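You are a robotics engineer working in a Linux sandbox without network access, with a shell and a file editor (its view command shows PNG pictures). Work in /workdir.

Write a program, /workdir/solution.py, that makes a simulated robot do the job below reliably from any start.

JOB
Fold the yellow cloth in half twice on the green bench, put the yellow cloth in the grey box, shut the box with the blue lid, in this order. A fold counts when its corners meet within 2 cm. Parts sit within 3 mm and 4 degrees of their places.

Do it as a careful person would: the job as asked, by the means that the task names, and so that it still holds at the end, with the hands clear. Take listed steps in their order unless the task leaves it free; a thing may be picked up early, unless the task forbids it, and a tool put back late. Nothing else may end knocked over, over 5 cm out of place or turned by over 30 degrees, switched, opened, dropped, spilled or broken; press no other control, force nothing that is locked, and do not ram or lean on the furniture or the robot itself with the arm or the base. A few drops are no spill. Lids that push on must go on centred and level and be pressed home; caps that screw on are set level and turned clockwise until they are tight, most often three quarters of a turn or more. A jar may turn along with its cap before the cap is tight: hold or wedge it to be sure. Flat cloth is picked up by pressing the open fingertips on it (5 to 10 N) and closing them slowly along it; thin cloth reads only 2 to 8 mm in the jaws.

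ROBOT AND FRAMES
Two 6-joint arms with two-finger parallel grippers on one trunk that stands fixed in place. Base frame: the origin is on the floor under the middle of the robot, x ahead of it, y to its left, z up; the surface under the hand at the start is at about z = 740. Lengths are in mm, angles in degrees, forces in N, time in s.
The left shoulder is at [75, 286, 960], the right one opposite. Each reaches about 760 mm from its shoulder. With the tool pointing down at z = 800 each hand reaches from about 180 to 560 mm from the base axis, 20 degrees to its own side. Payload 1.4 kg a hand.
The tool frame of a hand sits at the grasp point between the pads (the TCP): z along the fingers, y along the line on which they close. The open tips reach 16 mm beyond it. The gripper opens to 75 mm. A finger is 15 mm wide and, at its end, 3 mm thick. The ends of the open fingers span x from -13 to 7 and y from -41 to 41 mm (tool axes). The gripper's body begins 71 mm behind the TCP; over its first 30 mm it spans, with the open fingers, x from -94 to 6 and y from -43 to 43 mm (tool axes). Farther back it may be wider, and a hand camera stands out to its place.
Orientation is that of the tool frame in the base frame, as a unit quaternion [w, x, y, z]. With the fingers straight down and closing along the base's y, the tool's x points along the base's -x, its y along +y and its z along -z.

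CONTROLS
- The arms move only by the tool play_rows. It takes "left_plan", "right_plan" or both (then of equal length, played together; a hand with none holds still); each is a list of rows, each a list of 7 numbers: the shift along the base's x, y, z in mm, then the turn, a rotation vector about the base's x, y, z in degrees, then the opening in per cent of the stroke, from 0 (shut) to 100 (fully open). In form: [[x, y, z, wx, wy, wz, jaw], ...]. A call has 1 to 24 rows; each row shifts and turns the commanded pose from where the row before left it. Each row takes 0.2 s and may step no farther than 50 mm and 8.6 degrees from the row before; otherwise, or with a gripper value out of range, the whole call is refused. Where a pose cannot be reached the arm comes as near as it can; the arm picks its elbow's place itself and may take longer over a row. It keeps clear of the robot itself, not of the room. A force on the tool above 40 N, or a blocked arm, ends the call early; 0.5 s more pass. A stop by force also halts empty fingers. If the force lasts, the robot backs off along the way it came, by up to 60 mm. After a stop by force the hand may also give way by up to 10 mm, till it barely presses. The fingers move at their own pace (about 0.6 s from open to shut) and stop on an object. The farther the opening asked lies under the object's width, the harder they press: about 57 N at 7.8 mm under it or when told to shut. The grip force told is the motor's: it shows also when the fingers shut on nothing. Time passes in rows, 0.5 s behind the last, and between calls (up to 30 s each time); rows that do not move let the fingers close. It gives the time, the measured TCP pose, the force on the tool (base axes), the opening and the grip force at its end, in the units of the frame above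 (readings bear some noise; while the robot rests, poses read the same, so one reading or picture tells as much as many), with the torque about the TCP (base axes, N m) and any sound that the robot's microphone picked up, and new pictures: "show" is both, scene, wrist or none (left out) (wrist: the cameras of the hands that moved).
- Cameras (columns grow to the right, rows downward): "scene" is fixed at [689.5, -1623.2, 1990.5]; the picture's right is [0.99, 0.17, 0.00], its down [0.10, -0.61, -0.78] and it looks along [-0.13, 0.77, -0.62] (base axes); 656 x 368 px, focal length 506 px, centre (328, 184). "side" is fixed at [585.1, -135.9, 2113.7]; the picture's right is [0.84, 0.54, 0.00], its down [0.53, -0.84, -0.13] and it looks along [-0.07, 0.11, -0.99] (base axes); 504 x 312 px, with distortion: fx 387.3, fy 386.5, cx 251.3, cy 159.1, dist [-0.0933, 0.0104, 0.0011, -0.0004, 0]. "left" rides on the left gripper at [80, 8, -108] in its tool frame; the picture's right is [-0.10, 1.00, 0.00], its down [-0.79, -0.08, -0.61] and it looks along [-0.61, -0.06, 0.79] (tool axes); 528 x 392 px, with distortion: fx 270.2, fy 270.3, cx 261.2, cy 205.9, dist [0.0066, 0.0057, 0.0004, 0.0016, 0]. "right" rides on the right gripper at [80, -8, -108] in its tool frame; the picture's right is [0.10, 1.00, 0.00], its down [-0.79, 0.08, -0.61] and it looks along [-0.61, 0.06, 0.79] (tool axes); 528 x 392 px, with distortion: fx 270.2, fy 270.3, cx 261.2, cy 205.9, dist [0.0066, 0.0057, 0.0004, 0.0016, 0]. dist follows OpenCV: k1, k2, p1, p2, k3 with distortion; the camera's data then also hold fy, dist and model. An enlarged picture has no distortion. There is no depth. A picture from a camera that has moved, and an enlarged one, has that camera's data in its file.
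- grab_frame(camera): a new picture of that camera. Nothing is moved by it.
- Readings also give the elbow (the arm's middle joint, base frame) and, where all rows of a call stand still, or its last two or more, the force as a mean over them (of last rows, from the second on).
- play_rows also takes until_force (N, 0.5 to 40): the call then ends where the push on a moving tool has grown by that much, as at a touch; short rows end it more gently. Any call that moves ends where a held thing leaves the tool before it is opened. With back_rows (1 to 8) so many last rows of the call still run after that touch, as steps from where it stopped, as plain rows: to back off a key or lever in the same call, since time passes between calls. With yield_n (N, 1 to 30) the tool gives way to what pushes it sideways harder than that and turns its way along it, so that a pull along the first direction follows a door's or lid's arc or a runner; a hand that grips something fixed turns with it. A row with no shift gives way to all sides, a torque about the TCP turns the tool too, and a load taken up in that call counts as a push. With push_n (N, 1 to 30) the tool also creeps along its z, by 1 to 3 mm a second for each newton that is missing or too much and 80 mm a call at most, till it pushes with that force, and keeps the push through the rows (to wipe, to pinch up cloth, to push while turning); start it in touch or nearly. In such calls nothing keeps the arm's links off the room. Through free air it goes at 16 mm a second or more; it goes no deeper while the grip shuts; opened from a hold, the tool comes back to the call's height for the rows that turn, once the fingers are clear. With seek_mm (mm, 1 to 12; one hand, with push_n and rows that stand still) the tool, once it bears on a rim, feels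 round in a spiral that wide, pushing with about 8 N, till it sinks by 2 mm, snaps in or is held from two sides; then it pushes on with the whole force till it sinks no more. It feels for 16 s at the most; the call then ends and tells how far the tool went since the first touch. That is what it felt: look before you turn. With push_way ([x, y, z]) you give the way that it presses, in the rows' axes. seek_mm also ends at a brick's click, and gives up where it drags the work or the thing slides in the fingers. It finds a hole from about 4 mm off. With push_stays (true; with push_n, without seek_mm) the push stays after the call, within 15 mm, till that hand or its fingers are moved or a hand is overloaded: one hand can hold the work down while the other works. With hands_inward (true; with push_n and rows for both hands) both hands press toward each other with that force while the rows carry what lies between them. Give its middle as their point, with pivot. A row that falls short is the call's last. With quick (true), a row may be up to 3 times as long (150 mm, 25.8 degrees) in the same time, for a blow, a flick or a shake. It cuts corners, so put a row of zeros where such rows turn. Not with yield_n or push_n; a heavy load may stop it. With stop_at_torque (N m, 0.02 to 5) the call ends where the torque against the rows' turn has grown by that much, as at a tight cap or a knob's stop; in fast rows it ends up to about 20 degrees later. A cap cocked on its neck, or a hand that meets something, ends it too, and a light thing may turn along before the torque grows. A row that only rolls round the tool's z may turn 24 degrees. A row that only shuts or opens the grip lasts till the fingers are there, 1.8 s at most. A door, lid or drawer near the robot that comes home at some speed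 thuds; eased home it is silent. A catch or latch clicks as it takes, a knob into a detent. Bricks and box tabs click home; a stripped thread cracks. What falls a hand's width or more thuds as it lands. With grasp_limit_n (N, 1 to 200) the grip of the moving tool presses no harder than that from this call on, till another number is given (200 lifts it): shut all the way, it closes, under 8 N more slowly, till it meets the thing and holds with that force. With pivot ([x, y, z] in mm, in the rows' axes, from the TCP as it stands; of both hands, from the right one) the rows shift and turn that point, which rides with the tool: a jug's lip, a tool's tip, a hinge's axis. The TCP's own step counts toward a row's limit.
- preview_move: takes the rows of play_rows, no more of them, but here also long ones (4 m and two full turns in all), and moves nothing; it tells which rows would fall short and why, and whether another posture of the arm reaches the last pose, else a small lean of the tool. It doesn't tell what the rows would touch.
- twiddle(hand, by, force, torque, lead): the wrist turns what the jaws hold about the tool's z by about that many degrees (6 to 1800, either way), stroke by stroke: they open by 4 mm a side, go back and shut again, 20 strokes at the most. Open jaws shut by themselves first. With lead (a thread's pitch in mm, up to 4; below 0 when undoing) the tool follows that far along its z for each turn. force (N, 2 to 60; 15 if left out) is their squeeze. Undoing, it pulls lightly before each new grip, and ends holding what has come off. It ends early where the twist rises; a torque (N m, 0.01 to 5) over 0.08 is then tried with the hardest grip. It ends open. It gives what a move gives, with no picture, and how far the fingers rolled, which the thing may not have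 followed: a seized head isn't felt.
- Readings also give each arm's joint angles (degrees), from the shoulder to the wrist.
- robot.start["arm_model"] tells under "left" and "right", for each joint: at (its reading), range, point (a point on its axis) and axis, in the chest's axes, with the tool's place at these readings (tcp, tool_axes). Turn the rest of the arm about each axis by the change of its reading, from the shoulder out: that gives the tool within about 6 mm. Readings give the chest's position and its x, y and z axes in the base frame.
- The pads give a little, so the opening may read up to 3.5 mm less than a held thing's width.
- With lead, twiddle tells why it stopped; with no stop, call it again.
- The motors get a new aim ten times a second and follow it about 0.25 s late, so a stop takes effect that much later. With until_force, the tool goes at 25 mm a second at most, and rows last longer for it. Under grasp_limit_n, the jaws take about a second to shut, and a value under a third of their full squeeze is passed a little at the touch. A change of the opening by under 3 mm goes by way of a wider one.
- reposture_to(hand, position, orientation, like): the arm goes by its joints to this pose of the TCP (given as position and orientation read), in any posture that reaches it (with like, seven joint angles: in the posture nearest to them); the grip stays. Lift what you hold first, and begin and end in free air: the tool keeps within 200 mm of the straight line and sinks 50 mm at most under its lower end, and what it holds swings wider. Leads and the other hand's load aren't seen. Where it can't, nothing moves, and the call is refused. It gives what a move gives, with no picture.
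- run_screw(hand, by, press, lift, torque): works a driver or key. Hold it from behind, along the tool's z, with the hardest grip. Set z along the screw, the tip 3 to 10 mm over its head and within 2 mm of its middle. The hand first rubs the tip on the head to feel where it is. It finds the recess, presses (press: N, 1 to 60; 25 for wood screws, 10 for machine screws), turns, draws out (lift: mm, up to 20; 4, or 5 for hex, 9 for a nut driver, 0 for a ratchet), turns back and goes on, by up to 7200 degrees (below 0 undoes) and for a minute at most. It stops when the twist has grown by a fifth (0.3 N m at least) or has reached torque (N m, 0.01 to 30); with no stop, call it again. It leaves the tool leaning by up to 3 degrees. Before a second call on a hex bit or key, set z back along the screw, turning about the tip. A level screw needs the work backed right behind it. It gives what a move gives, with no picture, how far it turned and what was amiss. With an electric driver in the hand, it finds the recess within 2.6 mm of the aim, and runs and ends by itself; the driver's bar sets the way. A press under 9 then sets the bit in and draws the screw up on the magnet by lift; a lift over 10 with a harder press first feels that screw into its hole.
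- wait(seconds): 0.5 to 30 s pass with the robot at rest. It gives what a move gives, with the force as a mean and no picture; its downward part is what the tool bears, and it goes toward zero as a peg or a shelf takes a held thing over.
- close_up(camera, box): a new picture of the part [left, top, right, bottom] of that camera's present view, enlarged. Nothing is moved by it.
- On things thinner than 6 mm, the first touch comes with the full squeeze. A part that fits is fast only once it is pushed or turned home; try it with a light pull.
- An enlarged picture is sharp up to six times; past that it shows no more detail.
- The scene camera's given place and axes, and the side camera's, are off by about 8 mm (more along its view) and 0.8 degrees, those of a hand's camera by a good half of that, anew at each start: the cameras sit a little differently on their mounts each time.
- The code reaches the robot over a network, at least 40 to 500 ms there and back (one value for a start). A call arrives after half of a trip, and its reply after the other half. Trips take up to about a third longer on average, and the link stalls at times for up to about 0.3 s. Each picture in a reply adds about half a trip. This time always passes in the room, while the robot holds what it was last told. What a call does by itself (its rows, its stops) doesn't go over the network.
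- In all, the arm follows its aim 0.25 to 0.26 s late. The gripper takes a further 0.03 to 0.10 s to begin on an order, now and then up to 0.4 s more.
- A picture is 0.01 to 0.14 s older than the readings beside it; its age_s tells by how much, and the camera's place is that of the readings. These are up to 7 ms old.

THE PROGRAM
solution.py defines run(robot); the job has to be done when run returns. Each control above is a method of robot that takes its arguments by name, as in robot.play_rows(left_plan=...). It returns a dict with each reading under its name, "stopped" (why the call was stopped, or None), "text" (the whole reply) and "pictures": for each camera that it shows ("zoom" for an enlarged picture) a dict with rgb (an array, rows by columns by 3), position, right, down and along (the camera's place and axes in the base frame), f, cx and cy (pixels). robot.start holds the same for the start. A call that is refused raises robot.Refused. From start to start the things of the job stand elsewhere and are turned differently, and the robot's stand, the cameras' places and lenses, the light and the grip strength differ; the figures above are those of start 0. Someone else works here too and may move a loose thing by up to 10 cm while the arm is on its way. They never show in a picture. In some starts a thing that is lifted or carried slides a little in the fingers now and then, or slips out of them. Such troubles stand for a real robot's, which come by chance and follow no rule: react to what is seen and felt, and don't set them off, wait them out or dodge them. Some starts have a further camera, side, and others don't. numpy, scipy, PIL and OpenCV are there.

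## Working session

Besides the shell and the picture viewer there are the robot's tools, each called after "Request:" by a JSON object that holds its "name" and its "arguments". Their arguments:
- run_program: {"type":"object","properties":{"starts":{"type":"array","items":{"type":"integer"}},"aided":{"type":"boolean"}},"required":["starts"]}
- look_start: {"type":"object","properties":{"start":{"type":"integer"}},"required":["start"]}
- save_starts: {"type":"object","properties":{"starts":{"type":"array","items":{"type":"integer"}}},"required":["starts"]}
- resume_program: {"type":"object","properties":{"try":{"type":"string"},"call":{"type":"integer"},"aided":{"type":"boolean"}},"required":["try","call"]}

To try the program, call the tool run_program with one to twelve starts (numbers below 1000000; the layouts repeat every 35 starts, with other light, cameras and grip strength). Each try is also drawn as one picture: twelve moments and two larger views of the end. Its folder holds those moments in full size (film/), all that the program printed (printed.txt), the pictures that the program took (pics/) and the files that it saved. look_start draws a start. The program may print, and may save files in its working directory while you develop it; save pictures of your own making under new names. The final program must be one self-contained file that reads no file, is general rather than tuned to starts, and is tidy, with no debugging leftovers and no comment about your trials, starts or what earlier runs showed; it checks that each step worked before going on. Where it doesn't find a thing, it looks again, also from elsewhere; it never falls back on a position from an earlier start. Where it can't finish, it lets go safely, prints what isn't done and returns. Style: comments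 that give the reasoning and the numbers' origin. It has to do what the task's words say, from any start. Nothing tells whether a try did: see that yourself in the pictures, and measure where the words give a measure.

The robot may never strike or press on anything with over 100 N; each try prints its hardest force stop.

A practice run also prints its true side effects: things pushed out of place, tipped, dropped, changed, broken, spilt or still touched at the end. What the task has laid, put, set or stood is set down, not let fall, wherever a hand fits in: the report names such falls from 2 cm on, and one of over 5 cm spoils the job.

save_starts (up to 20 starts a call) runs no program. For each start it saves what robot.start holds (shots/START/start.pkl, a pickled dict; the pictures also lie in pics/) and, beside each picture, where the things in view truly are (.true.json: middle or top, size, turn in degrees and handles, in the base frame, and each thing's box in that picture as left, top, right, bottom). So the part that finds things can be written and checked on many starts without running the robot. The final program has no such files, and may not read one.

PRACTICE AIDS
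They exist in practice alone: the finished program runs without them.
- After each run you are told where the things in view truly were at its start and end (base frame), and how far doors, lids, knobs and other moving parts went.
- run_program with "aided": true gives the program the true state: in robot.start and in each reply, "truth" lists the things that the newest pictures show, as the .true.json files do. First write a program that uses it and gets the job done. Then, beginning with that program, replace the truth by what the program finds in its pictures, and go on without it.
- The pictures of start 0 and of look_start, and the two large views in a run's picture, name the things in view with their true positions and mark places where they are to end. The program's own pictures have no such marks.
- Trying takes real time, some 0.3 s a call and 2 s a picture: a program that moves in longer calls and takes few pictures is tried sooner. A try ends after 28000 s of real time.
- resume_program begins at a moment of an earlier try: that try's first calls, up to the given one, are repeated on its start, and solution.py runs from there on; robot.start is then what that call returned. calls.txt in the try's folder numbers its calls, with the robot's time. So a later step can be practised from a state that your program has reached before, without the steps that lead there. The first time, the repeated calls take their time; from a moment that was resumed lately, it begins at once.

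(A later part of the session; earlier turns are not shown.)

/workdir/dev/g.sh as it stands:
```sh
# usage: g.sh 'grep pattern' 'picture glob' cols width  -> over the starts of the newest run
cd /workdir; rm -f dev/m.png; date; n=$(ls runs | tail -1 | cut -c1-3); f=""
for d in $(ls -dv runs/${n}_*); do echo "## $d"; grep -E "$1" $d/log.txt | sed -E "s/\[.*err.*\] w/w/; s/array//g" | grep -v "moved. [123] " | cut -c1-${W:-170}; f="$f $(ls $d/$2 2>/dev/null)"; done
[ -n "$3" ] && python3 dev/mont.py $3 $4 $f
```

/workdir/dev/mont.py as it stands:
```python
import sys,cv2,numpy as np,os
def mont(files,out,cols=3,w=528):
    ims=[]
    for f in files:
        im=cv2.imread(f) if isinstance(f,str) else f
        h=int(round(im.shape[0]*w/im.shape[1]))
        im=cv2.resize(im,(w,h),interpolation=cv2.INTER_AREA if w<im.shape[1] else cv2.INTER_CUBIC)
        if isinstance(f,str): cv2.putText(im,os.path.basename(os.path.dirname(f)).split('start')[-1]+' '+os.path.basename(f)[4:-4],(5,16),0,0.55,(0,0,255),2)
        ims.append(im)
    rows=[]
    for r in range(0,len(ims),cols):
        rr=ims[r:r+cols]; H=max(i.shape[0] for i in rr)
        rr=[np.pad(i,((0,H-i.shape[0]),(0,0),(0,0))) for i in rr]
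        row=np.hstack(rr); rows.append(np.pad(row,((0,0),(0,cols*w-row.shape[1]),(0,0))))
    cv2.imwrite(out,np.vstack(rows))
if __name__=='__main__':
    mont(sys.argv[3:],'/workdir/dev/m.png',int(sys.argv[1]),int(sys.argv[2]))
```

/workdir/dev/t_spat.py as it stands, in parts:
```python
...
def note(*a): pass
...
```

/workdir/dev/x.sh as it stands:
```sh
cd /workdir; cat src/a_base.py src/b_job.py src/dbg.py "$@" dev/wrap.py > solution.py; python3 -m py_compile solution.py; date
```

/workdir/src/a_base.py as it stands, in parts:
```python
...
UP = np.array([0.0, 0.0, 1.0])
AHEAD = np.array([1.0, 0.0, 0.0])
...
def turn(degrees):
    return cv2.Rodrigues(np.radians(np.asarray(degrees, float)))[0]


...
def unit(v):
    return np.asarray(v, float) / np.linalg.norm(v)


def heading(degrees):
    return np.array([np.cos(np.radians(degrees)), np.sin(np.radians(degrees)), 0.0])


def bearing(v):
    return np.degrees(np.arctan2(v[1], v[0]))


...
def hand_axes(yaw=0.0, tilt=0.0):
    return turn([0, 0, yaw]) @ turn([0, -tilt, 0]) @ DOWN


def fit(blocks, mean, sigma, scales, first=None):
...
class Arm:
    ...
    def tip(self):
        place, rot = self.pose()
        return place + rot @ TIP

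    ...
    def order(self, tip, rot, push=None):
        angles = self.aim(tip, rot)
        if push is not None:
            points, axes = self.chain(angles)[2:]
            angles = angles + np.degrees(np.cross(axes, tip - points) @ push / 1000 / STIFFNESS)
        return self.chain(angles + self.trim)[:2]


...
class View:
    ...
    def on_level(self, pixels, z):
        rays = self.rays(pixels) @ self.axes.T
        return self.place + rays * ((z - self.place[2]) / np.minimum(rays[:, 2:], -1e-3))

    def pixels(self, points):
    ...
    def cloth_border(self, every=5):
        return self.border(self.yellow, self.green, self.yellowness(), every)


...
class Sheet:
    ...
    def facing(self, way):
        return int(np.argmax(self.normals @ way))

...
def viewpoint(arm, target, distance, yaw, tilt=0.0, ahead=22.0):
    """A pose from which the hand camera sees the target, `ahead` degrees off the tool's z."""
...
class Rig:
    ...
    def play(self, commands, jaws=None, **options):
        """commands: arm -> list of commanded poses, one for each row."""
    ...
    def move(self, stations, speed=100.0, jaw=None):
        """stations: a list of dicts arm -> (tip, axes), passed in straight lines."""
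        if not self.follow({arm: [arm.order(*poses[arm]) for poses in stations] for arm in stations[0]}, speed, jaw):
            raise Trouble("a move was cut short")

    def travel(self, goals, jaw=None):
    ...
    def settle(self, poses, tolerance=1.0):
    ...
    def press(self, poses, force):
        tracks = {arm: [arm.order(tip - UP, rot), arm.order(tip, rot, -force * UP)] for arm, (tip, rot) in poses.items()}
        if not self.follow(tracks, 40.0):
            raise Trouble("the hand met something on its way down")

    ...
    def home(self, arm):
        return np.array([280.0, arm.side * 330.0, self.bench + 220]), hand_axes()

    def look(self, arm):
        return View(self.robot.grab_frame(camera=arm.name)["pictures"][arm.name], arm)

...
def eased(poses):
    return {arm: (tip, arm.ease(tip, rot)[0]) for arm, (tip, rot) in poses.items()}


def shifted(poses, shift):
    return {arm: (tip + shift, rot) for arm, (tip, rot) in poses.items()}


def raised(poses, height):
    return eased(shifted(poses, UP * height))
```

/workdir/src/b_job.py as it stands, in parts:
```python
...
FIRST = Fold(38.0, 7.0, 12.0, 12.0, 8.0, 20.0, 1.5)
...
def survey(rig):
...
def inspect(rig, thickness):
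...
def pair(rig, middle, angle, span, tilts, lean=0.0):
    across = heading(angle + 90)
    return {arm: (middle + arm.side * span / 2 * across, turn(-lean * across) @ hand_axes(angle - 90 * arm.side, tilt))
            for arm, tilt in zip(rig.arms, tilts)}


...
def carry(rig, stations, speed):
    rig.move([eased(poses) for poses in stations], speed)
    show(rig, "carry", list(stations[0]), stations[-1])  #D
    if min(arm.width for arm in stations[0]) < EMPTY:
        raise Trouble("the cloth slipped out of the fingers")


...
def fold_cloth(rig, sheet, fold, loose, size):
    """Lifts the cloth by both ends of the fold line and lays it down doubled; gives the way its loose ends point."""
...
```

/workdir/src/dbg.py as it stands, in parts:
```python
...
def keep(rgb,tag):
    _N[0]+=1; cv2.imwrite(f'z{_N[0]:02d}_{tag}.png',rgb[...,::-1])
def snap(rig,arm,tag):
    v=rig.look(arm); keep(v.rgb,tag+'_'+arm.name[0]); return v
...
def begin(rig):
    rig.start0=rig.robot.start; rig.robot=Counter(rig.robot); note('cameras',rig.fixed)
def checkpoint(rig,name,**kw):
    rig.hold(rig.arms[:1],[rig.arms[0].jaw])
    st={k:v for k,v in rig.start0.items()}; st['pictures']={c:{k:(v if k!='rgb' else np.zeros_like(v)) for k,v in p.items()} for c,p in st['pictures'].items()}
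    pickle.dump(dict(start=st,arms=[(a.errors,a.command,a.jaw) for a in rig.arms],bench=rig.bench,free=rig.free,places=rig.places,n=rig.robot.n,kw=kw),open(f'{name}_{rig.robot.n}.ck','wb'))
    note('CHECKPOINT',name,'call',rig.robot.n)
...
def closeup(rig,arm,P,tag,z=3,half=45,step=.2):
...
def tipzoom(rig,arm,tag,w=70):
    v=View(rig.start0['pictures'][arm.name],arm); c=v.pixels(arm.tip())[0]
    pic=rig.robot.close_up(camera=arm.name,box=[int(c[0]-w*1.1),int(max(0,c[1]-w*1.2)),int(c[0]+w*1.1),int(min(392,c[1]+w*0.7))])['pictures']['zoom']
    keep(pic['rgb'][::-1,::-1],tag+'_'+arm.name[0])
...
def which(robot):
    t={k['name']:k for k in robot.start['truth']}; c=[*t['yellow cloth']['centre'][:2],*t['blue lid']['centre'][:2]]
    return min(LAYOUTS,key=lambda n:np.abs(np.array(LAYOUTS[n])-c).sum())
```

```bash
cd /workdir && cat dev/e18.py dev/e20.py dev/e22.py dev/r22.py
```

```text
TILTS=((24,24),(19,29),(29,19),(14,34),(34,14))
def side_by_side(rig, middle, angle, span, leans, spare=0.0):
    for lean in leans:
      for tilts in TILTS:
        if all(arm.reaches(tip + spare * way, rot, 4.0) for arm, (tip, rot) in pair(rig, middle, angle, span, tilts, lean).items()
               for way in (unit((tip - arm.base) * [1, 1, 0]), -AHEAD)):
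            return np.array(tilts, float), lean
    return None

def sweep(rig, arm, pin, way, opening, force):
    jaws=list(np.linspace(opening,0,2+int(opening/6))[1:])+[0,0]
    rig.play({arm:[arm.order(pin[0]-way*j/2,pin[1],-force*UP+P['side']*way) for j in jaws]},jaws)
    note('  swept',arm.name,'w',arm.width,'lag',(pin[0]-arm.tip())@way,'z',arm.tip()[2]-rig.bench)
    arm.trim=np.zeros(6)

def track(views, sheet, end, bench, shift):
    pivot=sheet.on_edge(end); points=np.vstack([v.on_level(v.cloth_border(3),bench+2) for v in views])
    def local(x,p): return (p-pivot-np.r_[x[:2],0])@turn(UP*x[2])+pivot
    x=np.r_[shift[:2],0]
    for gate in (40,20,10):
        p=local(x,points); off=outline_miss(p[:,:2],sheet.corners[:,:2],sheet.bows)[0]
        near=points[((pivot-p)@sheet.normals[end]<75)&(np.abs(off)<gate)]
        x=fit([(lambda x:outline_miss(local(x,near)[:,:2],sheet.corners[:,:2],sheet.bows)[0],np.arange(3))],np.r_[shift[:2],0],[30,30,10],[gate/2,gate/4,gate/5],x)
    note('track',x,shift,len(near))
    return Sheet((sheet.corners-pivot)@turn(UP*x[2]).T+pivot+np.r_[x[:2],0],sheet.bows)

def frame(sheet, loose):
    k=sheet.facing(loose); way=unit(sheet.edges[k]); ends=[sheet.corners[k],sheet.corners[(k+1)%4]]
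    if way[0]<0: way,ends=-way,ends[::-1]
    return way,-sheet.normals[k],ends

def flip(rig, sheet, loose):
    bite,opening=P['bite'],P['opening']
    way,inward,(near,far)=frame(sheet,loose); angle=bearing(way); span=P['span']
    oa,sa=rig.arms if loose[1]>0 else rig.arms[::-1]
    middle=near+bite*way+(P['inset']+span/2)*inward+UP
    tilts,_=side_by_side(rig,middle-way*opening/2,angle,span,[P['lean']])
    pins=pair(rig,middle,angle,span,tilts,P['lean'])
    radius=(far-near)@way/2-bite
    for drag in range(0,200,10):
        last=side_by_side(rig,middle+(2*radius-drag)*way+10*UP,angle,span,range(0,P['most']+1,5),20)
        if last is not None: break
    note('flip',middle,angle,tilts,'drag',drag,radius,last)
    grips=shifted(pins,-way*opening/2)
    rig.travel(raised(grips,70),opening)
    rig.move([shifted(grips,25*UP)],80); rig.move([shifted(grips,12*UP)],50); rig.settle(shifted(grips,12*UP))
    rig.press(grips,P['force']); show(rig,'press',None,grips)
    sweep(rig,sa,pins[sa],way,opening,P['force'])
    up=P['up'][0]*way-P['up'][1]*inward+P['up'][2]*UP
    rig.move([{sa:pins[sa]},eased(shifted({sa:pins[sa]},up*[.3,.3,.55])),eased(shifted({sa:pins[sa]},up))],50)
    tipzoom(rig,oa,'Xraised',90)
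    sweep(rig,oa,pins[oa],way,opening,P['force2']); tipzoom(rig,oa,'Xshut',90)
    rig.move([{oa:pins[oa]}],80)
    carry(rig,[pair(rig,middle+(35*way+55*UP),angle,span,tilts)],50)
    tipzoom(rig,oa,'Xup',130)
    if drag:
        carry(rig,[pair(rig,middle+(25-drag)*way+55*UP,angle,span,tilts)],50)
    carry(rig,[pair(rig,middle+(radius-15-drag)*way+(radius-5)*UP,angle,span,tilts),pair(rig,middle+(radius+15-drag)*way+(radius-10)*UP,angle,span,last[0],last[1]/2)],60)
    views=[rig.look(a) for a in rig.arms]
    moved=track(views,sheet,sheet.facing(way),rig.bench,-drag*way)
    way,inward,(near,far)=frame(moved,loose); angle=bearing(way)
    end=far-(bite+P['short'])*way+(P['inset']+span/2)*inward
    tilts,lean=side_by_side(rig,end+P['high']*UP,angle,span,range(0,45,5),15); note('release',end,tilts,lean)
    path=[pair(rig,end-back*way+h*UP,angle,span,tilts,lean) for back,h in ((60,65),(20,25),(0,P['high']))]
    carry(rig,path,50); rig.settle(path[-1])
    tipzoom(rig,oa,'Xlaid',90)
    jaws=[6,14,24,34,44,44]
    rig.play({a:[a.order(*eased(shifted(path[-1],way*j/2))[a]) for j in jaws] for a in rig.arms},jaws)
    end=shifted(path[-1],way*(22+P['iron']))
    rig.move([eased(end),raised(end,70)],50)
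    rig.places['cloth']=moved.middle+75*way
    rig.open_side=np.sign(loose[1]); rig.way=way
    return way

D=dict(bite=26,opening=34,force=7,force2=4,side=1,lean=2,high=12,iron=15,span=118,inset=14,up=(35,20,55),most=15,short=2)
VAR={1:{},2:{},12:dict(up=(50,28,60)),13:dict(up=(50,28,60)),14:dict(bite=32,opening=40),15:dict(bite=32,opening=40)}
def run(robot):
    global strip_site,P
    rig=Rig(robot); begin(rig); L,R=rig.arms
    P={**D,**VAR[which(robot)]}; note('VAR',VAR[which(robot)])
    sg=1 if which(robot) in (1,2,14,13) else -1
    strip_site=lambda rig,size:(np.array([445.,-30*sg,rig.bench]),-55*sg)
    sheet=survey(rig); size=sheet.lengths.mean()
    loose=fold_cloth(rig,sheet,FIRST,AHEAD,size)
    sheet=inspect(rig,10.0)
    checkpoint(rig,'s1',sheet=(sheet.corners,sheet.bows),loose=loose,size=size)
    try: loose=flip(rig,sheet,loose)
    except Trouble as t: note('TROUBLE',t); return
    sheet=inspect(rig,10.0); corner_views(rig,sheet,2,loose)
    checkpoint(rig,'s2',sheet=(sheet.corners,sheet.bows),loose=loose,size=size)
def blade(edge, yaw, lean, opening, tilt=10):
    rot=turn(-lean*heading(yaw+90))@hand_axes(yaw+90,tilt)
    n=np.cos(np.radians(lean))*heading(yaw)+np.sin(np.radians(lean))*UP
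    return edge+n*opening/2, rot

def pack(rig, packet, loose, size):
    L,arm=rig.arms; opening, bite, lean = P["opening"], P["bite"], P['lean']
    rig.travel({rig.left: rig.home(rig.left)})
    box = locate(rig, BOX, arm)
    spine = packet.facing(-loose)
    inward = unit(packet.normals[(spine + 2) % 4] - packet.normals[spine])
    along, angle = np.cross(UP, inward), bearing(inward)
    base = packet.on_edge(spine); base=base+along*((packet.middle-base)@along+P['side'])
    low=base+UP*3*np.sin(np.radians(lean))
    if P['pin']:
        pin={L:(base+inward*P['pin']+8*UP,hand_axes(angle-90,30))}
        note('pin ease',L.ease(*pin[L])[1]); pin=eased(pin)
        rig.travel(raised(pin,70),0); rig.move([shifted(pin,15*UP)],70); rig.settle(shifted(pin,15*UP),2); rig.press(pin,4); show(rig,'pin',[L],pin)
    start={arm:blade(low-20*inward,angle,lean,opening)}
    rig.travel(raised(start,70),opening); rig.move([shifted(start,7*UP)],70); rig.settle(shifted(start,7*UP))
    rig.press(start,P['force']); show(rig,'press',[arm],start); tipzoom(rig,arm,'Ypress',120)
    push=-P['force']*UP
    extra=np.zeros(3)
    for d in (bite/2,bite):
        goal=blade(low+d*inward,angle,lean,opening)
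        rig.follow({arm:[arm.order(goal[0]+extra,goal[1],push)]},P['speed']); show(rig,'in',[arm],{arm:goal}); extra=extra+(goal[0]-arm.tip())*[.8,.8,0]
        tipzoom(rig,arm,'Yin',120)
    if P['pin']: snap(rig,L,'Ypin')
    jaws=list(np.linspace(opening,0,7)[1:])+[0,0]
    edge=low+bite*inward+P['rise']*UP
    rig.play({arm:[arm.order(*blade(edge,angle,lean,j)) for j in jaws]},jaws); show(rig,'shut',[arm],{arm:blade(edge,angle,lean,0)})
    tipzoom(rig,arm,'Yshut',120)
    if P['pin']:
        L.trim=np.zeros(6); rig.move([pin,raised(pin,80)],70); rig.travel({L:rig.home(L)})
    arm.trim=np.zeros(6)
    carry(rig,[{arm:blade(edge+f*inward+h*UP,angle,l,0)} for f,h,l in ((10,40,lean),(35,110,P['lc']),(35,165,P['lc']))],70)
    tipzoom(rig, arm, "Yhang",170)
    yaw = wrap(bearing(box[1][:, 0]), 90)
    floor = box[0] - UP * (BOX.depth - 4)
    end=bite-76+P['shift']; l2=P['lean2']
    path = [{arm:blade(floor + f * heading(yaw) + h * UP, yaw, l,0)}
            for f, h, l in ((95, 165, P['lc']), (95, 120, P['lc']), (50, 105, P['lc']), (5, 75, P['lc']), (end+12, 40, 50), (end, 12, l2))]
    carry(rig, path[:1], 110)
    carry(rig, path[1:], 50)
    tipzoom(rig, arm, "Ylaid",170)
    edge=floor+end*heading(yaw)+12*UP
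    jaws=[6,12,18,24,24]
    rig.play({arm:[arm.order(*blade(edge,yaw,l2,j)) for j in jaws]},jaws)
    tipzoom(rig, arm, "Yopen",170)
    tip,rot=blade(edge,yaw,l2,24)
    rig.move([{arm:(tip-50*rot[:,2],rot)},eased({arm:(tip-50*rot[:,2]+70*UP,rot)})],50)
    return box

def run(robot):
    rig,kw=resume(robot); sheet=Sheet(*kw['sheet']); loose=kw['loose']
    for k,v in dict(lean=55,bite=35,opening=35,force=2,pin=80,side=0,speed=40,rise=2,lean2=35,shift=0,lc=65).items(): P.setdefault(k,v)
    note(P)
    pack(rig,sheet,loose,kw['size'])
    box_view(rig)
def blade(edge, yaw, lean, opening, roll, tilt=8):
    rot=turn(-lean*heading(yaw+90))@hand_axes(yaw+roll,tilt)
    n=np.cos(np.radians(lean))*heading(yaw)+np.sin(np.radians(lean))*UP
    return edge+n*opening/2, rot

def upright(arm, tip, angle, tilt, lean):
    return tip, turn(-lean*heading(angle+90))@hand_axes(angle-90*arm.side,tilt)

def sweep(rig, arm, pin, way, opening, force, gap=8):
    tip,rot=pin; extra=np.zeros(3)
    def go(jaws): rig.play({arm:[arm.order(tip+extra-way*j/2,rot,-force*UP) for j in jaws]},jaws)
    go(list(np.linspace(opening,gap,5)[1:]))
    for _ in range(2):
        lag=(tip-way*gap/2-arm.tip())*[1,1,0]
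        note('  step',arm.width,'lag',lag@way,lag@np.cross(UP,way),'z',arm.tip()[2]-rig.bench,'F',arm.force)
        if np.linalg.norm(lag)<2.5: break
        extra=extra+0.9*lag; go([gap,gap])
    go([gap/2,0,0,0])
    note('  swept',arm.name,'w',arm.width,'lag',(tip-arm.tip())@way,'z',arm.tip()[2]-rig.bench)
    arm.trim=np.zeros(6)

def track(views, sheet, end, bench, shift):
    pivot=sheet.on_edge(end); points=np.vstack([v.on_level(v.cloth_border(3),bench+2) for v in views])
    def local(x,p): return (p-pivot-np.r_[x[:2],0])@turn(UP*x[2])+pivot
    x=np.r_[shift[:2],0]
    for gate in (40,20,10):
        p=local(x,points); off=outline_miss(p[:,:2],sheet.corners[:,:2],sheet.bows)[0]
        near=points[((pivot-p)@sheet.normals[end]<75)&(np.abs(off)<gate)]
        x=fit([(lambda x:outline_miss(local(x,near)[:,:2],sheet.corners[:,:2],sheet.bows)[0],np.arange(3))],np.r_[shift[:2],0],[30,30,10],[gate/2,gate/4,gate/5],x)
    note('track',x,shift,len(near))
    return Sheet((sheet.corners-pivot)@turn(UP*x[2]).T+pivot+np.r_[x[:2],0],sheet.bows)

def frame(sheet, loose):
    k=sheet.facing(loose); way=unit(sheet.edges[k]); ends=[sheet.corners[k],sheet.corners[(k+1)%4]]
    if way[0]<0: way,ends=-way,ends[::-1]
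    return way,-sheet.normals[k],ends

def flip(rig, sheet, loose):
    bite,opening,inset=P['bite'],P['opening'],P['inset']
    way,inward,(near,far)=frame(sheet,loose); angle=bearing(way)
    sa,oa=rig.arms; SL=P['slean']
    pin=upright(oa,near+bite*way+inset*inward+UP,angle,P['tilt'],P['lean'])
    s=sheet.facing(-loose); rim=min((sheet.on_edge(s,t) for t in np.linspace(0,1,61)),key=lambda p:abs((p-near)@way-P['sbite']))
    hold=rim-P['deep']*inward+UP*(3*np.sin(np.radians(SL))+1)
    note('flip',near,far,angle,'width',(rim-near)@inward)
    grips={oa:(pin[0]-way*opening/2,pin[1]),sa:blade(rim+16*inward+3*UP,angle-90,SL,32,-90)}
    rig.travel(raised(grips,70),32)
    rig.move([shifted(grips,25*UP)],80); rig.move([shifted(grips,9*UP)],50); rig.settle(shifted(grips,9*UP))
    rig.hold([oa],[opening]*2)
    rig.press({oa:grips[oa]},P['force']); show(rig,'press',[oa],grips)
    rig.press({sa:grips[sa]},2); dz=sa.tip()[2]-grips[sa][0][2]; note('dz',dz,sa.force); hold=hold+dz*UP
    rig.move([{sa:blade(hold+(P['deep']+12)*inward,angle-90,SL,32,-90)},{sa:blade(hold,angle-90,SL,32,-90)}],40); show(rig,'in',[sa],{sa:blade(hold,angle-90,SL,32,-90)})
    jaws=[24,16,8,0,0,0]
    rig.play({sa:[sa.order(*blade(hold,angle-90,SL,j,-90)) for j in jaws]},jaws); note('spine w',sa.width); tipzoom(rig,sa,'Yspine',130)
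    sa.trim=np.zeros(6)
    span=P['span']
    def both(point,angle,lean,roll,up=0):
        return {oa:upright(oa,point,angle,P['tilt'],lean),sa:blade(point+span*heading(angle+90)+up*UP+(P['sbite']-bite)*np.sin(np.radians(-roll))*heading(angle),angle-90,SL,0,roll)}
    f,h=P['up']; top=pin[0]+f*way+h*UP+math.sqrt((span-P['slack'])**2-f*f-h*h)*inward
    rig.move([{sa:blade(hold+(top-hold)*[.3,.3,.55],angle-90,SL,0,-80)},{sa:blade(top,angle-90,SL,0,-55)}],50)
    tipzoom(rig,oa,'Yraised',90)
    sweep(rig,oa,pin,way,opening,P['force2']); tipzoom(rig,oa,'Yshut',90)
    rig.move([{oa:pin}],80)
    radius=(far-near)@way/2-bite; drag=P['drag']
    carry(rig,[both(pin[0]+25*way+60*UP,angle,0,-45)],50)
    tipzoom(rig,oa,'Yup',130)
    carry(rig,[both(pin[0]+(25-drag)*way+70*UP,angle,0,-40)],50)
    carry(rig,[both(pin[0]+(radius-15-drag)*way+(radius-5)*UP,angle,0,-10),both(pin[0]+(radius+15-drag)*way+(radius-10)*UP,angle,0,10)],60)
    views=[rig.look(a) for a in rig.arms]
    moved=track(views,sheet,sheet.facing(way),rig.bench,-drag*way)
    way,inward,(near,far)=frame(moved,loose); angle=bearing(way)
    end=far-(bite+P['short'])*way+(inset-P['out'])*inward
    lean=next(l for l in range(-20,45,5) if oa.reaches(*upright(oa,end+P['high']*UP+12*way,angle,P['tilt'],l),4)); note('release',end,lean)
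    path=[both(end-back*way+h*UP,angle,lean,roll,2) for back,h,roll in ((55,75,45),(20,35,75),(0,P['high'],90))]
    carry(rig,path,50); rig.settle(path[-1])
    tipzoom(rig,oa,'Ylaid',90)
    jaws=[6,14,24,34,34]
    rig.play({oa:[oa.order(*eased(shifted(path[-1],way*j/2))[oa]) for j in jaws]},jaws)
    e=shifted({oa:path[-1][oa]},way*(17+P['iron']))
    rig.move([eased(e),raised(e,70)],50)
    tip=path[-1][sa][0]; jaws=[6,12,18,18]
    rig.play({sa:[sa.order(*blade(tip,angle-90,SL,j,90)) for j in jaws]},jaws)
    tip,rot=blade(tip,angle-90,SL,18,90)
    rig.move([{sa:(tip+25*inward+8*UP,rot)},{sa:(tip+35*inward+70*UP,rot)}],50)
    rig.places['cloth']=moved.middle+75*way
    rig.way=way
    return way

D=dict(bite=20,opening=28,force=6,force2=4,lean=2,tilt=12,high=12,iron=10,span=127,slack=3,inset=16,up=(35,55),short=0,out=2,slean=48,sbite=18,deep=14,drag=80)
VAR={1:{},2:{},12:dict(bite=24,opening=32),13:dict(bite=24,opening=32),14:dict(up=(50,65)),15:dict(up=(50,65),bite=17,opening=26)}
def run(robot):
    global strip_site,P
    rig=Rig(robot); begin(rig); L,R=rig.arms
    P={**D,**VAR.get(which(robot),{})}; note('VAR',VAR.get(which(robot)))
    strip_site=lambda rig,size:(np.array([475.,-15,rig.bench]),-45)
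    sheet=survey(rig); size=sheet.lengths.mean()
    loose=fold_cloth(rig,sheet,FIRST,AHEAD,size)
    sheet=inspect(rig,10.0)
    checkpoint(rig,'s1',sheet=(sheet.corners,sheet.bows),loose=loose,size=size)
    loose=flip(rig,sheet,loose)
    sheet=inspect(rig,10.0); corner_views(rig,sheet,2,loose)
    checkpoint(rig,'s2',sheet=(sheet.corners,sheet.bows),loose=loose,size=size)
def run(robot):
    global P
    P={**D,**P}
    rig,kw=resume(robot); sheet=Sheet(*kw['sheet']); loose=kw['loose']; size=kw['size']
    loose=flip(rig,sheet,loose)
    sheet=inspect(rig,10.0); corner_views(rig,sheet,2,loose)
    checkpoint(rig,'s2',sheet=(sheet.corners,sheet.bows),loose=loose,size=size)
```

```bash
cd /workdir && sed -n 312,357p src/a_base.py && cat > dev/e24.py <<'EOF'
def hands(rig, middle, angle, span, tilt, lean, lower=0):
    return pair(rig, middle, angle, span, tilt, lean)

def sweep(rig, arm, pin, way, opening, force):
    jaws=list(np.linspace(opening,0,2+int(opening/6))[1:])+[0,0]
    rig.play({arm:[arm.order(pin[0]-way*j/2,pin[1],-force*UP+P['side']*way) for j in jaws]},jaws)
    note('  swept',arm.name,'w',arm.width,'lag',(pin[0]-arm.tip())@way,(pin[0]-arm.tip())@np.cross(UP,way),'z',arm.tip()[2]-rig.bench)
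    arm.trim=np.zeros(6)

def free_end(views, bench, corner, way, width=148):
    """fits the free end: corner = its open (left) corner"""
    points=np.vstack([v.on_level(v.cloth_border(3),bench+2) for v in views])
    def local(x,p): return (p-np.r_[x[:2],bench])@turn(UP*x[2])
    def miss(x,p):
        q=local(x,p); return np.max([-q[:,0],q[:,1],-q[:,1]-x[3]],axis=0)
    x=x0=np.r_[corner[:2],bearing(way),width]
    for gate in (60,30,15,8):
        near=points[(local(x,points)[:,0]<70)&(np.abs(miss(x,points))<gate)]
        x=fit([(lambda x:miss(x,near),np.arange(4))],x0,[40,40,10,3],[gate/2,gate/4,gate/5],x)
    note('free end',x,x0,len(near),np.median(np.abs(miss(x,near))))
    return np.r_[x[:2],bench],x[2],x[3]

def flip(rig, sheet, loose, size):
    bite,opening,span,inset=P['bite'],P['opening'],P['span'],P['inset']
    oa,sa=rig.arms
    k=sheet.facing(loose); way=unit(sheet.edges[k]); near=sheet.corners[k]
    if way[0]<0: way,near=-way,sheet.corners[(k+1)%4]
    angle=bearing(way); inward=heading(angle-90); tilts=P['tilts']
    middle=near+bite*way+(inset+span/2)*inward+UP
    pins=pair(rig,middle,angle,span,tilts,P['lean'])
    note('flip',middle,angle,sheet.lengths)
    grips=shifted(pins,-way*opening/2)
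    rig.travel(raised(grips,70),opening)
    rig.move([shifted(grips,25*UP)],80); rig.move([shifted(grips,12*UP)],50); rig.settle(shifted(grips,12*UP))
    rig.press(grips,P['force'])
    sweep(rig,sa,pins[sa],way,opening,P['force']); tipzoom(rig,sa,'Yspine',90)
    up=P['up'][0]*way-P['up'][1]*inward+P['up'][2]*UP
    rig.move([{sa:pins[sa]},eased(shifted({sa:pins[sa]},up*[.3,.3,.55])),eased(shifted({sa:pins[sa]},up))],50)
    tipzoom(rig,oa,'Yraised',90)
    sweep(rig,oa,pins[oa],way,opening,P['force2']); tipzoom(rig,oa,'Yshut',90)
    rig.move([{oa:pins[oa]}],80)
    span+=P['pull']
    carry(rig,[pair(rig,middle+(35*way+55*UP),angle,span,tilts)],50)
    tipzoom(rig,oa,'Yup',130)
    L=size-bite; tl=(22,22)
    edge=np.array([P['xn'],P['y'],rig.bench]); fin=P['final']; w=heading(fin); D=P['drag']
    carry(rig,[pair(rig,middle+f*way+h*UP,angle,span,tl,5) for f,h in ((90,170),(110,L+15))],80)
    carry(rig,[pair(rig,edge-(D+10)*w+(L+15)*UP,fin,span,tl,5)],70)
    snap(rig,oa,'Yhang')
    half=size/2-bite
    carry(rig,[pair(rig,edge+f*w+h*UP,fin,span,tl,l) for f,h,l in ((5-D,L-8,5),(size/2+15-D,half-5,10),(size/2+40,half-15,15))],50)
    carry(rig,[pair(rig,edge+f*w+h*UP,fin,span,tl,l) for f,h,l in ((size/2-10,half-15,10),(95,85,5))],60)
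    views=[rig.look(a) for a in rig.arms]
    for v in views: keep(v.rgb,'Ytrack')
    corner,angle,width=free_end(views,rig.bench,edge+74*heading(fin+90),w)
    way,inward=heading(angle),heading(angle-90)
    end=corner+(bite+P['short'])*way+(inset+P['span']/2)*inward
    path=[pair(rig,end+back*way+h*UP,angle,span,tl,l*P['lean2']) for back,h,l in ((45,60,.5),(18,28,1),(0,P['high'],1))]
    carry(rig,path,50); rig.settle(path[-1])
    tipzoom(rig,oa,'Ylaid',90); tipzoom(rig,sa,'Ylaid',90)
    jaws=[5,10,16,22,22]; n=np.cos(np.radians(P['lean2']))*way+np.sin(np.radians(P['lean2']))*UP
    rig.play({a:[a.order(*eased(shifted(path[-1],n*j/2))[a]) for j in jaws] for a in rig.arms},jaws)
    for a in rig.arms: a.trim=np.zeros(6)
    end=shifted(path[-1],n*11-way*P['back']+P['rise']*UP)
    rig.move([eased(end),raised(end,70)],50)
    rig.places['cloth']=corner+75*way+75*inward
    rig.open_side=1; rig.way=-way; rig.corner=corner
    return -way

def packet_views(rig,sheet,corner):
    a=rig.right
    rig.travel({rig.left:rig.home(rig.left),a:viewpoint(a,sheet.middle+[-10,0,0],320,0,-12,18)},75)
    closeup(rig,a,sheet.middle,'Xpacket',half=110,step=.4)
    a=rig.left; C=min(sheet.corners,key=lambda p:np.linalg.norm(p-corner))
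    rig.travel({rig.right:rig.home(rig.right)})
    rig.travel(eased({a:(C+[10,0,45],hand_axes(-45,20))}),75)
    v=View(rig.start0['pictures'][a.name],a); c=v.pixels(C+[8,-8,0])[0]; r=38*v.focal/np.linalg.norm(C-v.place)
    pic=rig.robot.close_up(camera=a.name,box=[int(max(0,c[0]-r)),int(max(0,c[1]-r)),int(min(528,c[0]+r)),int(min(392,c[1]+r))])['pictures']['zoom']
    im=pic['rgb'].copy(); w=View(pic,a)
    im=np.clip(im.astype(np.float32)*2.2-1.2*cv2.GaussianBlur(im,(0,0),8),0,255).astype(np.uint8)
    for p in w.pixels([C+[i,j,4] for i in range(-40,41,10) for j in range(-40,41,10)]): cv2.circle(im,(int(p[0]),int(p[1])),2,(255,0,0),-1)
    keep(im,'Xside')

D=dict(bite=26,opening=34,force=7,force2=4,side=1,lean=2,high=12,span=110,pull=2,inset=22,up=(35,18,55),short=0,tilts=(20,28),
       xn=360.,y=0.,final=0,drag=30,lean2=35,back=35,rise=12)
VAR={2:{},3:{},12:dict(up=(50,26,60)),13:dict(up=(50,26,60)),14:dict(bite=22,opening=30),15:dict(bite=22,opening=30)}
def run(robot):
    global strip_site,P
    rig=Rig(robot); begin(rig); L,R=rig.arms
    P={**D,**VAR[which(robot)]}; note('VAR',VAR[which(robot)])
    strip_site=lambda rig,size:(np.array([445.,20,rig.bench]),55)
    sheet=survey(rig); size=sheet.lengths.mean()
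    loose=fold_cloth(rig,sheet,FIRST,AHEAD,size)
    sheet=inspect(rig,10.0)
    checkpoint(rig,'s1',sheet=(sheet.corners,sheet.bows),loose=loose,size=size)
    loose=flip(rig,sheet,loose,size)
    sheet=inspect(rig,10.0); packet_views(rig,sheet,rig.corner)
    checkpoint(rig,'s2',sheet=(sheet.corners,sheet.bows),loose=loose,size=size)
EOF
bash dev/x.sh dev/e24.py
```

```text
    for k in range(4):
        edge = corners[(k + 1) % 4] - corners[k]
        length = np.linalg.norm(edge)
        normal = np.array([edge[1], -edge[0]]) / length
        along = (points - corners[k]) @ edge / length ** 2
        within = np.clip(along, 0, 1)
        off = (points - corners[k]) @ normal - np.sin(np.pi * np.outer(within, 1 + np.arange(EDGE_TERMS))) @ bows[k]
        distance = np.hypot(off, (along - within) * length)
        closer = distance < nearest
        nearest[closer], miss[closer], normals[closer] = distance[closer], np.copysign(distance, off)[closer], normal
    return miss, normals


def find_cloth(views, bench):
    """Rough corners, anticlockwise, from a vote of all views on a grid over the bench."""
    votes = 0
    for view in views:
        pixels = view.pixels(GRID + UP * bench)
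        votes = votes + view.at(view.yellow, pixels).astype(int) - view.at(view.green, pixels)
    labels, count = ndimage.label(ndimage.binary_opening(votes.reshape(GRID.shape[:2]) > 0, iterations=2))
    if count == 0:
        return None
    cells = GRID[labels == 1 + np.bincount(labels.ravel())[1:].argmax()][:, :2]
    corners = cv2.boxPoints(cv2.minAreaRect(cells.astype(np.float32))).astype(float)
    corners = corners[np.argsort([bearing(c) for c in corners - corners.mean(axis=0)])]
    return np.c_[corners, np.full(4, bench)]


class Sheet:
    """The outline of the cloth as it lies: four corners, anticlockwise, and four wavy edges."""

    def __init__(self, corners, bows):
        self.corners, self.bows = corners, bows
        self.middle = corners.mean(axis=0)
        self.edges = np.roll(corners, -1, axis=0) - corners
        self.lengths = np.linalg.norm(self.edges, axis=1)
        self.normals = np.cross(self.edges, UP) / self.lengths[:, None]

    def facing(self, way):
        return int(np.argmax(self.normals @ way))

    def on_edge(self, k, share=0.5):
        bow = self.bows[k] @ np.sin(np.pi * share * (1 + np.arange(EDGE_TERMS)))
        return self.corners[k] + share * self.edges[k] + bow * self.normals[k]


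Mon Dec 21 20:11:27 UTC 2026
```

Request:
{"name": "run_program", "arguments": {"starts": [2,3,12,13,14,15], "aided": true}}

```text
start 2: the program ran to its end; ended at 82 s after 57 calls; force stops 0; side effects: gc cloth is still touched; picture: runs/043_start2/film.png
truly, at the start (base frame, mm): yellow cloth middle [447.0, -26.0, 741.0]; green bench top [549.0, -50.0, 740.0], turned -90.0 degrees; box top [400.0, -370.0, 744.0], turned -90.0 degrees; blue lid middle [412.0, 326.0, 758.0], turned -103.0 degrees; grey box middle [400.0, -370.0, 762.0], turned -90.0 degrees
truly, at the end (base frame, mm): yellow cloth middle [441.0, 29.0, 745.0]; green bench top [549.0, -50.0, 740.0], turned -90.0 degrees; box top [400.0, -370.0, 744.0], turned -90.0 degrees; blue lid middle [412.0, 326.0, 758.0], turned -103.0 degrees; grey box middle [400.0, -370.0, 762.0], turned -90.0 degrees

start 3: the program ran to its end; ended at 103 s after 62 calls; force stops 0; side effects: gc cloth is still touched; picture: runs/043_start3/film.png
truly, at the start (base frame, mm): yellow cloth middle [392.0, 21.0, 741.0]; green bench top [549.0, 0.0, 740.0], turned -90.0 degrees; box top [400.0, -320.0, 744.0], turned -90.0 degrees; blue lid middle [432.0, 356.0, 758.0], turned 54.0 degrees; grey box middle [400.0, -320.0, 762.0], turned -90.0 degrees
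truly, at the end (base frame, mm): yellow cloth middle [355.0, 5.0, 910.0]; green bench top [549.0, 0.0, 740.0], turned -90.0 degrees; box top [400.0, -320.0, 744.0], turned -90.0 degrees; blue lid middle [432.0, 356.0, 758.0], turned 54.0 degrees; grey box middle [400.0, -320.0, 762.0], turned -90.0 degrees

start 12: the program ran to its end; ended at 97 s after 62 calls; force stops 0; side effects: gc cloth is still touched; picture: runs/043_start12/film.png
truly, at the start (base frame, mm): yellow cloth middle [458.0, -19.0, 741.0]; green bench top [599.0, 0.0, 740.0], turned -90.0 degrees; box top [450.0, -320.0, 744.0], turned -90.0 degrees; blue lid middle [472.0, 371.0, 758.0], turned 111.0 degrees; grey box middle [450.0, -320.0, 762.0], turned -90.0 degrees
truly, at the end (base frame, mm): yellow cloth middle [343.0, -23.0, 906.0]; green bench top [599.0, 0.0, 740.0], turned -90.0 degrees; box top [450.0, -320.0, 744.0], turned -90.0 degrees; blue lid middle [472.0, 371.0, 758.0], turned 111.0 degrees; grey box middle [450.0, -320.0, 762.0], turned -90.0 degrees

start 13: the program ran to its end; ended at 64 s after 38 calls; force stops 0; side effects: gc cloth is still touched; picture: runs/043_start13/film.png
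truly, at the start (base frame, mm): yellow cloth middle [426.0, -17.0, 741.0]; green bench top [599.0, 0.0, 740.0], turned -90.0 degrees; box top [450.0, -320.0, 744.0], turned -90.0 degrees; blue lid middle [504.0, 355.0, 758.0], turned 124.0 degrees; grey box middle [450.0, -320.0, 762.0], turned -90.0 degrees
truly, at the end (base frame, mm): yellow cloth middle [454.0, 37.0, 744.0]; green bench top [599.0, 0.0, 740.0], turned -90.0 degrees; box top [450.0, -320.0, 744.0], turned -90.0 degrees; blue lid middle [504.0, 355.0, 758.0], turned 124.0 degrees; grey box middle [450.0, -320.0, 762.0], turned -90.0 degrees

start 14: the program ran to its end; ended at 58 s after 37 calls; force stops 0; side effects: gc cloth is still touched; picture: runs/043_start14/film.png
truly, at the start (base frame, mm): yellow cloth middle [416.0, -40.0, 741.0]; green bench top [549.0, -50.0, 740.0], turned -90.0 degrees; box top [400.0, -370.0, 744.0], turned -90.0 degrees; blue lid middle [440.0, 389.0, 758.0], turned -97.0 degrees; grey box middle [400.0, -370.0, 762.0], turned -90.0 degrees
truly, at the end (base frame, mm): yellow cloth middle [447.0, 30.0, 743.0]; green bench top [549.0, -50.0, 740.0], turned -90.0 degrees; box top [400.0, -370.0, 744.0], turned -90.0 degrees; blue lid middle [440.0, 389.0, 758.0], turned -97.0 degrees; grey box middle [400.0, -370.0, 762.0], turned -90.0 degrees

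start 15: the program ran to its end; ended at 110 s after 63 calls; force stops 0; side effects: gc cloth is still touched; picture: runs/043_start15/film.png
truly, at the start (base frame, mm): yellow cloth middle [434.0, -15.0, 741.0]; green bench top [599.0, 0.0, 740.0], turned -90.0 degrees; box top [450.0, -320.0, 744.0], turned -90.0 degrees; blue lid middle [448.0, 346.0, 758.0], turned -45.0 degrees; grey box middle [450.0, -320.0, 762.0], turned -90.0 degrees
truly, at the end (base frame, mm): yellow cloth middle [354.0, 6.0, 902.0]; green bench top [599.0, 0.0, 740.0], turned -90.0 degrees; box top [450.0, -320.0, 744.0], turned -90.0 degrees; blue lid middle [448.0, 346.0, 758.0], turned -45.0 degrees; grey box middle [450.0, -320.0, 762.0], turned -90.0 degrees
```

```bash
cd /workdir && bash dev/g.sh 'VAR|TROUBLE|STOPPED|swept|free end|flip' 'z*_X*.png' 4 400
```

```text
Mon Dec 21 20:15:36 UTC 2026
## runs/043_start2
VAR {}
flip [333.5  97.2 741.7] -34.46 [151.4 304.4 139.8 301.6]
  swept right w 5.8 lag 7.61 7.86 z 4.98
  swept left w 1.7 lag 6.01 3.34 z 2.69
STOPPED 82.3 ['left hand short: row 1 (row 1: the arm would meet the other arm; short by 5.0 mm and 0.0 degrees)'] [1.7]
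TROUBLE crash Trouble('a move was cut short') ['run:1352', 'flip:1297', 'move:571']
## runs/043_start3
VAR {}
flip [333.6  96.3 741.3] -34.17 [151.6 303.3 141.9 298.7]
  swept right w 1.4 lag 8.16 9.34 z 2.8
  swept left w 2.4 lag -1.59 -0.1 z 3.29
STOPPED 102.8 ['left hand short: row 9 (row 9: the arm would meet the other arm; short by 8.0 mm and 2.0 degrees)'] [2.2, 1.4]
TROUBLE crash Trouble('a move was cut short') ['run:1352', 'flip:1304', 'carry:870', 'move:571']
## runs/043_start12
VAR {'up': (50, 26, 60)}
flip [337.6  98.5 741.6] -34.59 [151.8 303.9 143.9 297. ]
  swept right w 2.2 lag 5.1 10.38 z 4.48
  swept left w 2.5 lag -6.77 6.33 z 3.13
STOPPED 97.1 ['left hand short: row 11 (row 11: the arm would meet the other arm; short by 9.0 mm and 2.0 degrees)'] [2.6, 2.5]
TROUBLE crash Trouble('a move was cut short') ['run:1352', 'flip:1304', 'carry:870', 'move:571']
## runs/043_start13
VAR {'up': (50, 26, 60)}
STOPPED 63.5 ["left hand short: row 24 (row 24: the arm would meet the robot's body; short by 8.0 mm and 0.0 degrees)"] [2.4, 2.0]
TROUBLE crash Trouble('a move was cut short') ['run:1349', 'fold_cloth:915', 'carry:870', 'move:571']
## runs/043_start14
VAR {'bite': 22, 'opening': 30}
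STOPPED 57.6 ["left hand short: row 24 (row 24: the arm would meet the robot's body; short by 5.0 mm and 0.0 degrees)"] [2.1, 2.0]
TROUBLE crash Trouble('a move was cut short') ['run:1349', 'fold_cloth:915', 'carry:870', 'move:571']
## runs/043_start15
VAR {'bite': 22, 'opening': 30}
flip [336.8  96.9 741. ] -34.21 [153.9 300.8 141.2 299.2]
  swept right w 3.0 lag 12.17 12.17 z 6.2
  swept left w 2.7 lag 0.83 2.94 z 3.03
STOPPED 109.8 ['left hand short: row 9 (row 9: the arm would meet the other arm; short by 7.0 mm and 2.0 degrees)'] [2.7, 1.5]
TROUBLE crash Trouble('a move was cut short') ['run:1352', 'flip:1304', 'carry:870', 'move:571']Traceback (most recent call last):
  File "/workdir/dev/mont.py", line 17, in <module>
    mont(sys.argv[3:],'/workdir/dev/m.png',int(sys.argv[1]),int(sys.argv[2]))
    ~~~~^^^^^^^^^^^^^^^^^^^^^^^^^^^^^^^^^^^^^^^^^^^^^^^^^^^^^^^^^^^^^^^^^^^^^
  File "/workdir/dev/mont.py", line 15, in mont
    cv2.imwrite(out,np.vstack(rows))
                    ~~~~~~~~~^^^^^^
    return _nx.concatenate(arrs, 0, dtype=dtype, casting=casting)
           ~~~~~~~~~~~~~~~^^^^^^^^^^^^^^^^^^^^^^^^^^^^^^^^^^^^^^^
ValueError: need at least one array to concatenate
```

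View /workdir/dev/m.png

```text
The path /workdir/dev/m.png does not exist. Please provide a valid path.
```

```bash
cd /workdir && bash dev/g.sh 'XXX' 'z*_Y*.png' 5 320 >/dev/null
```

```text
(no output)
```

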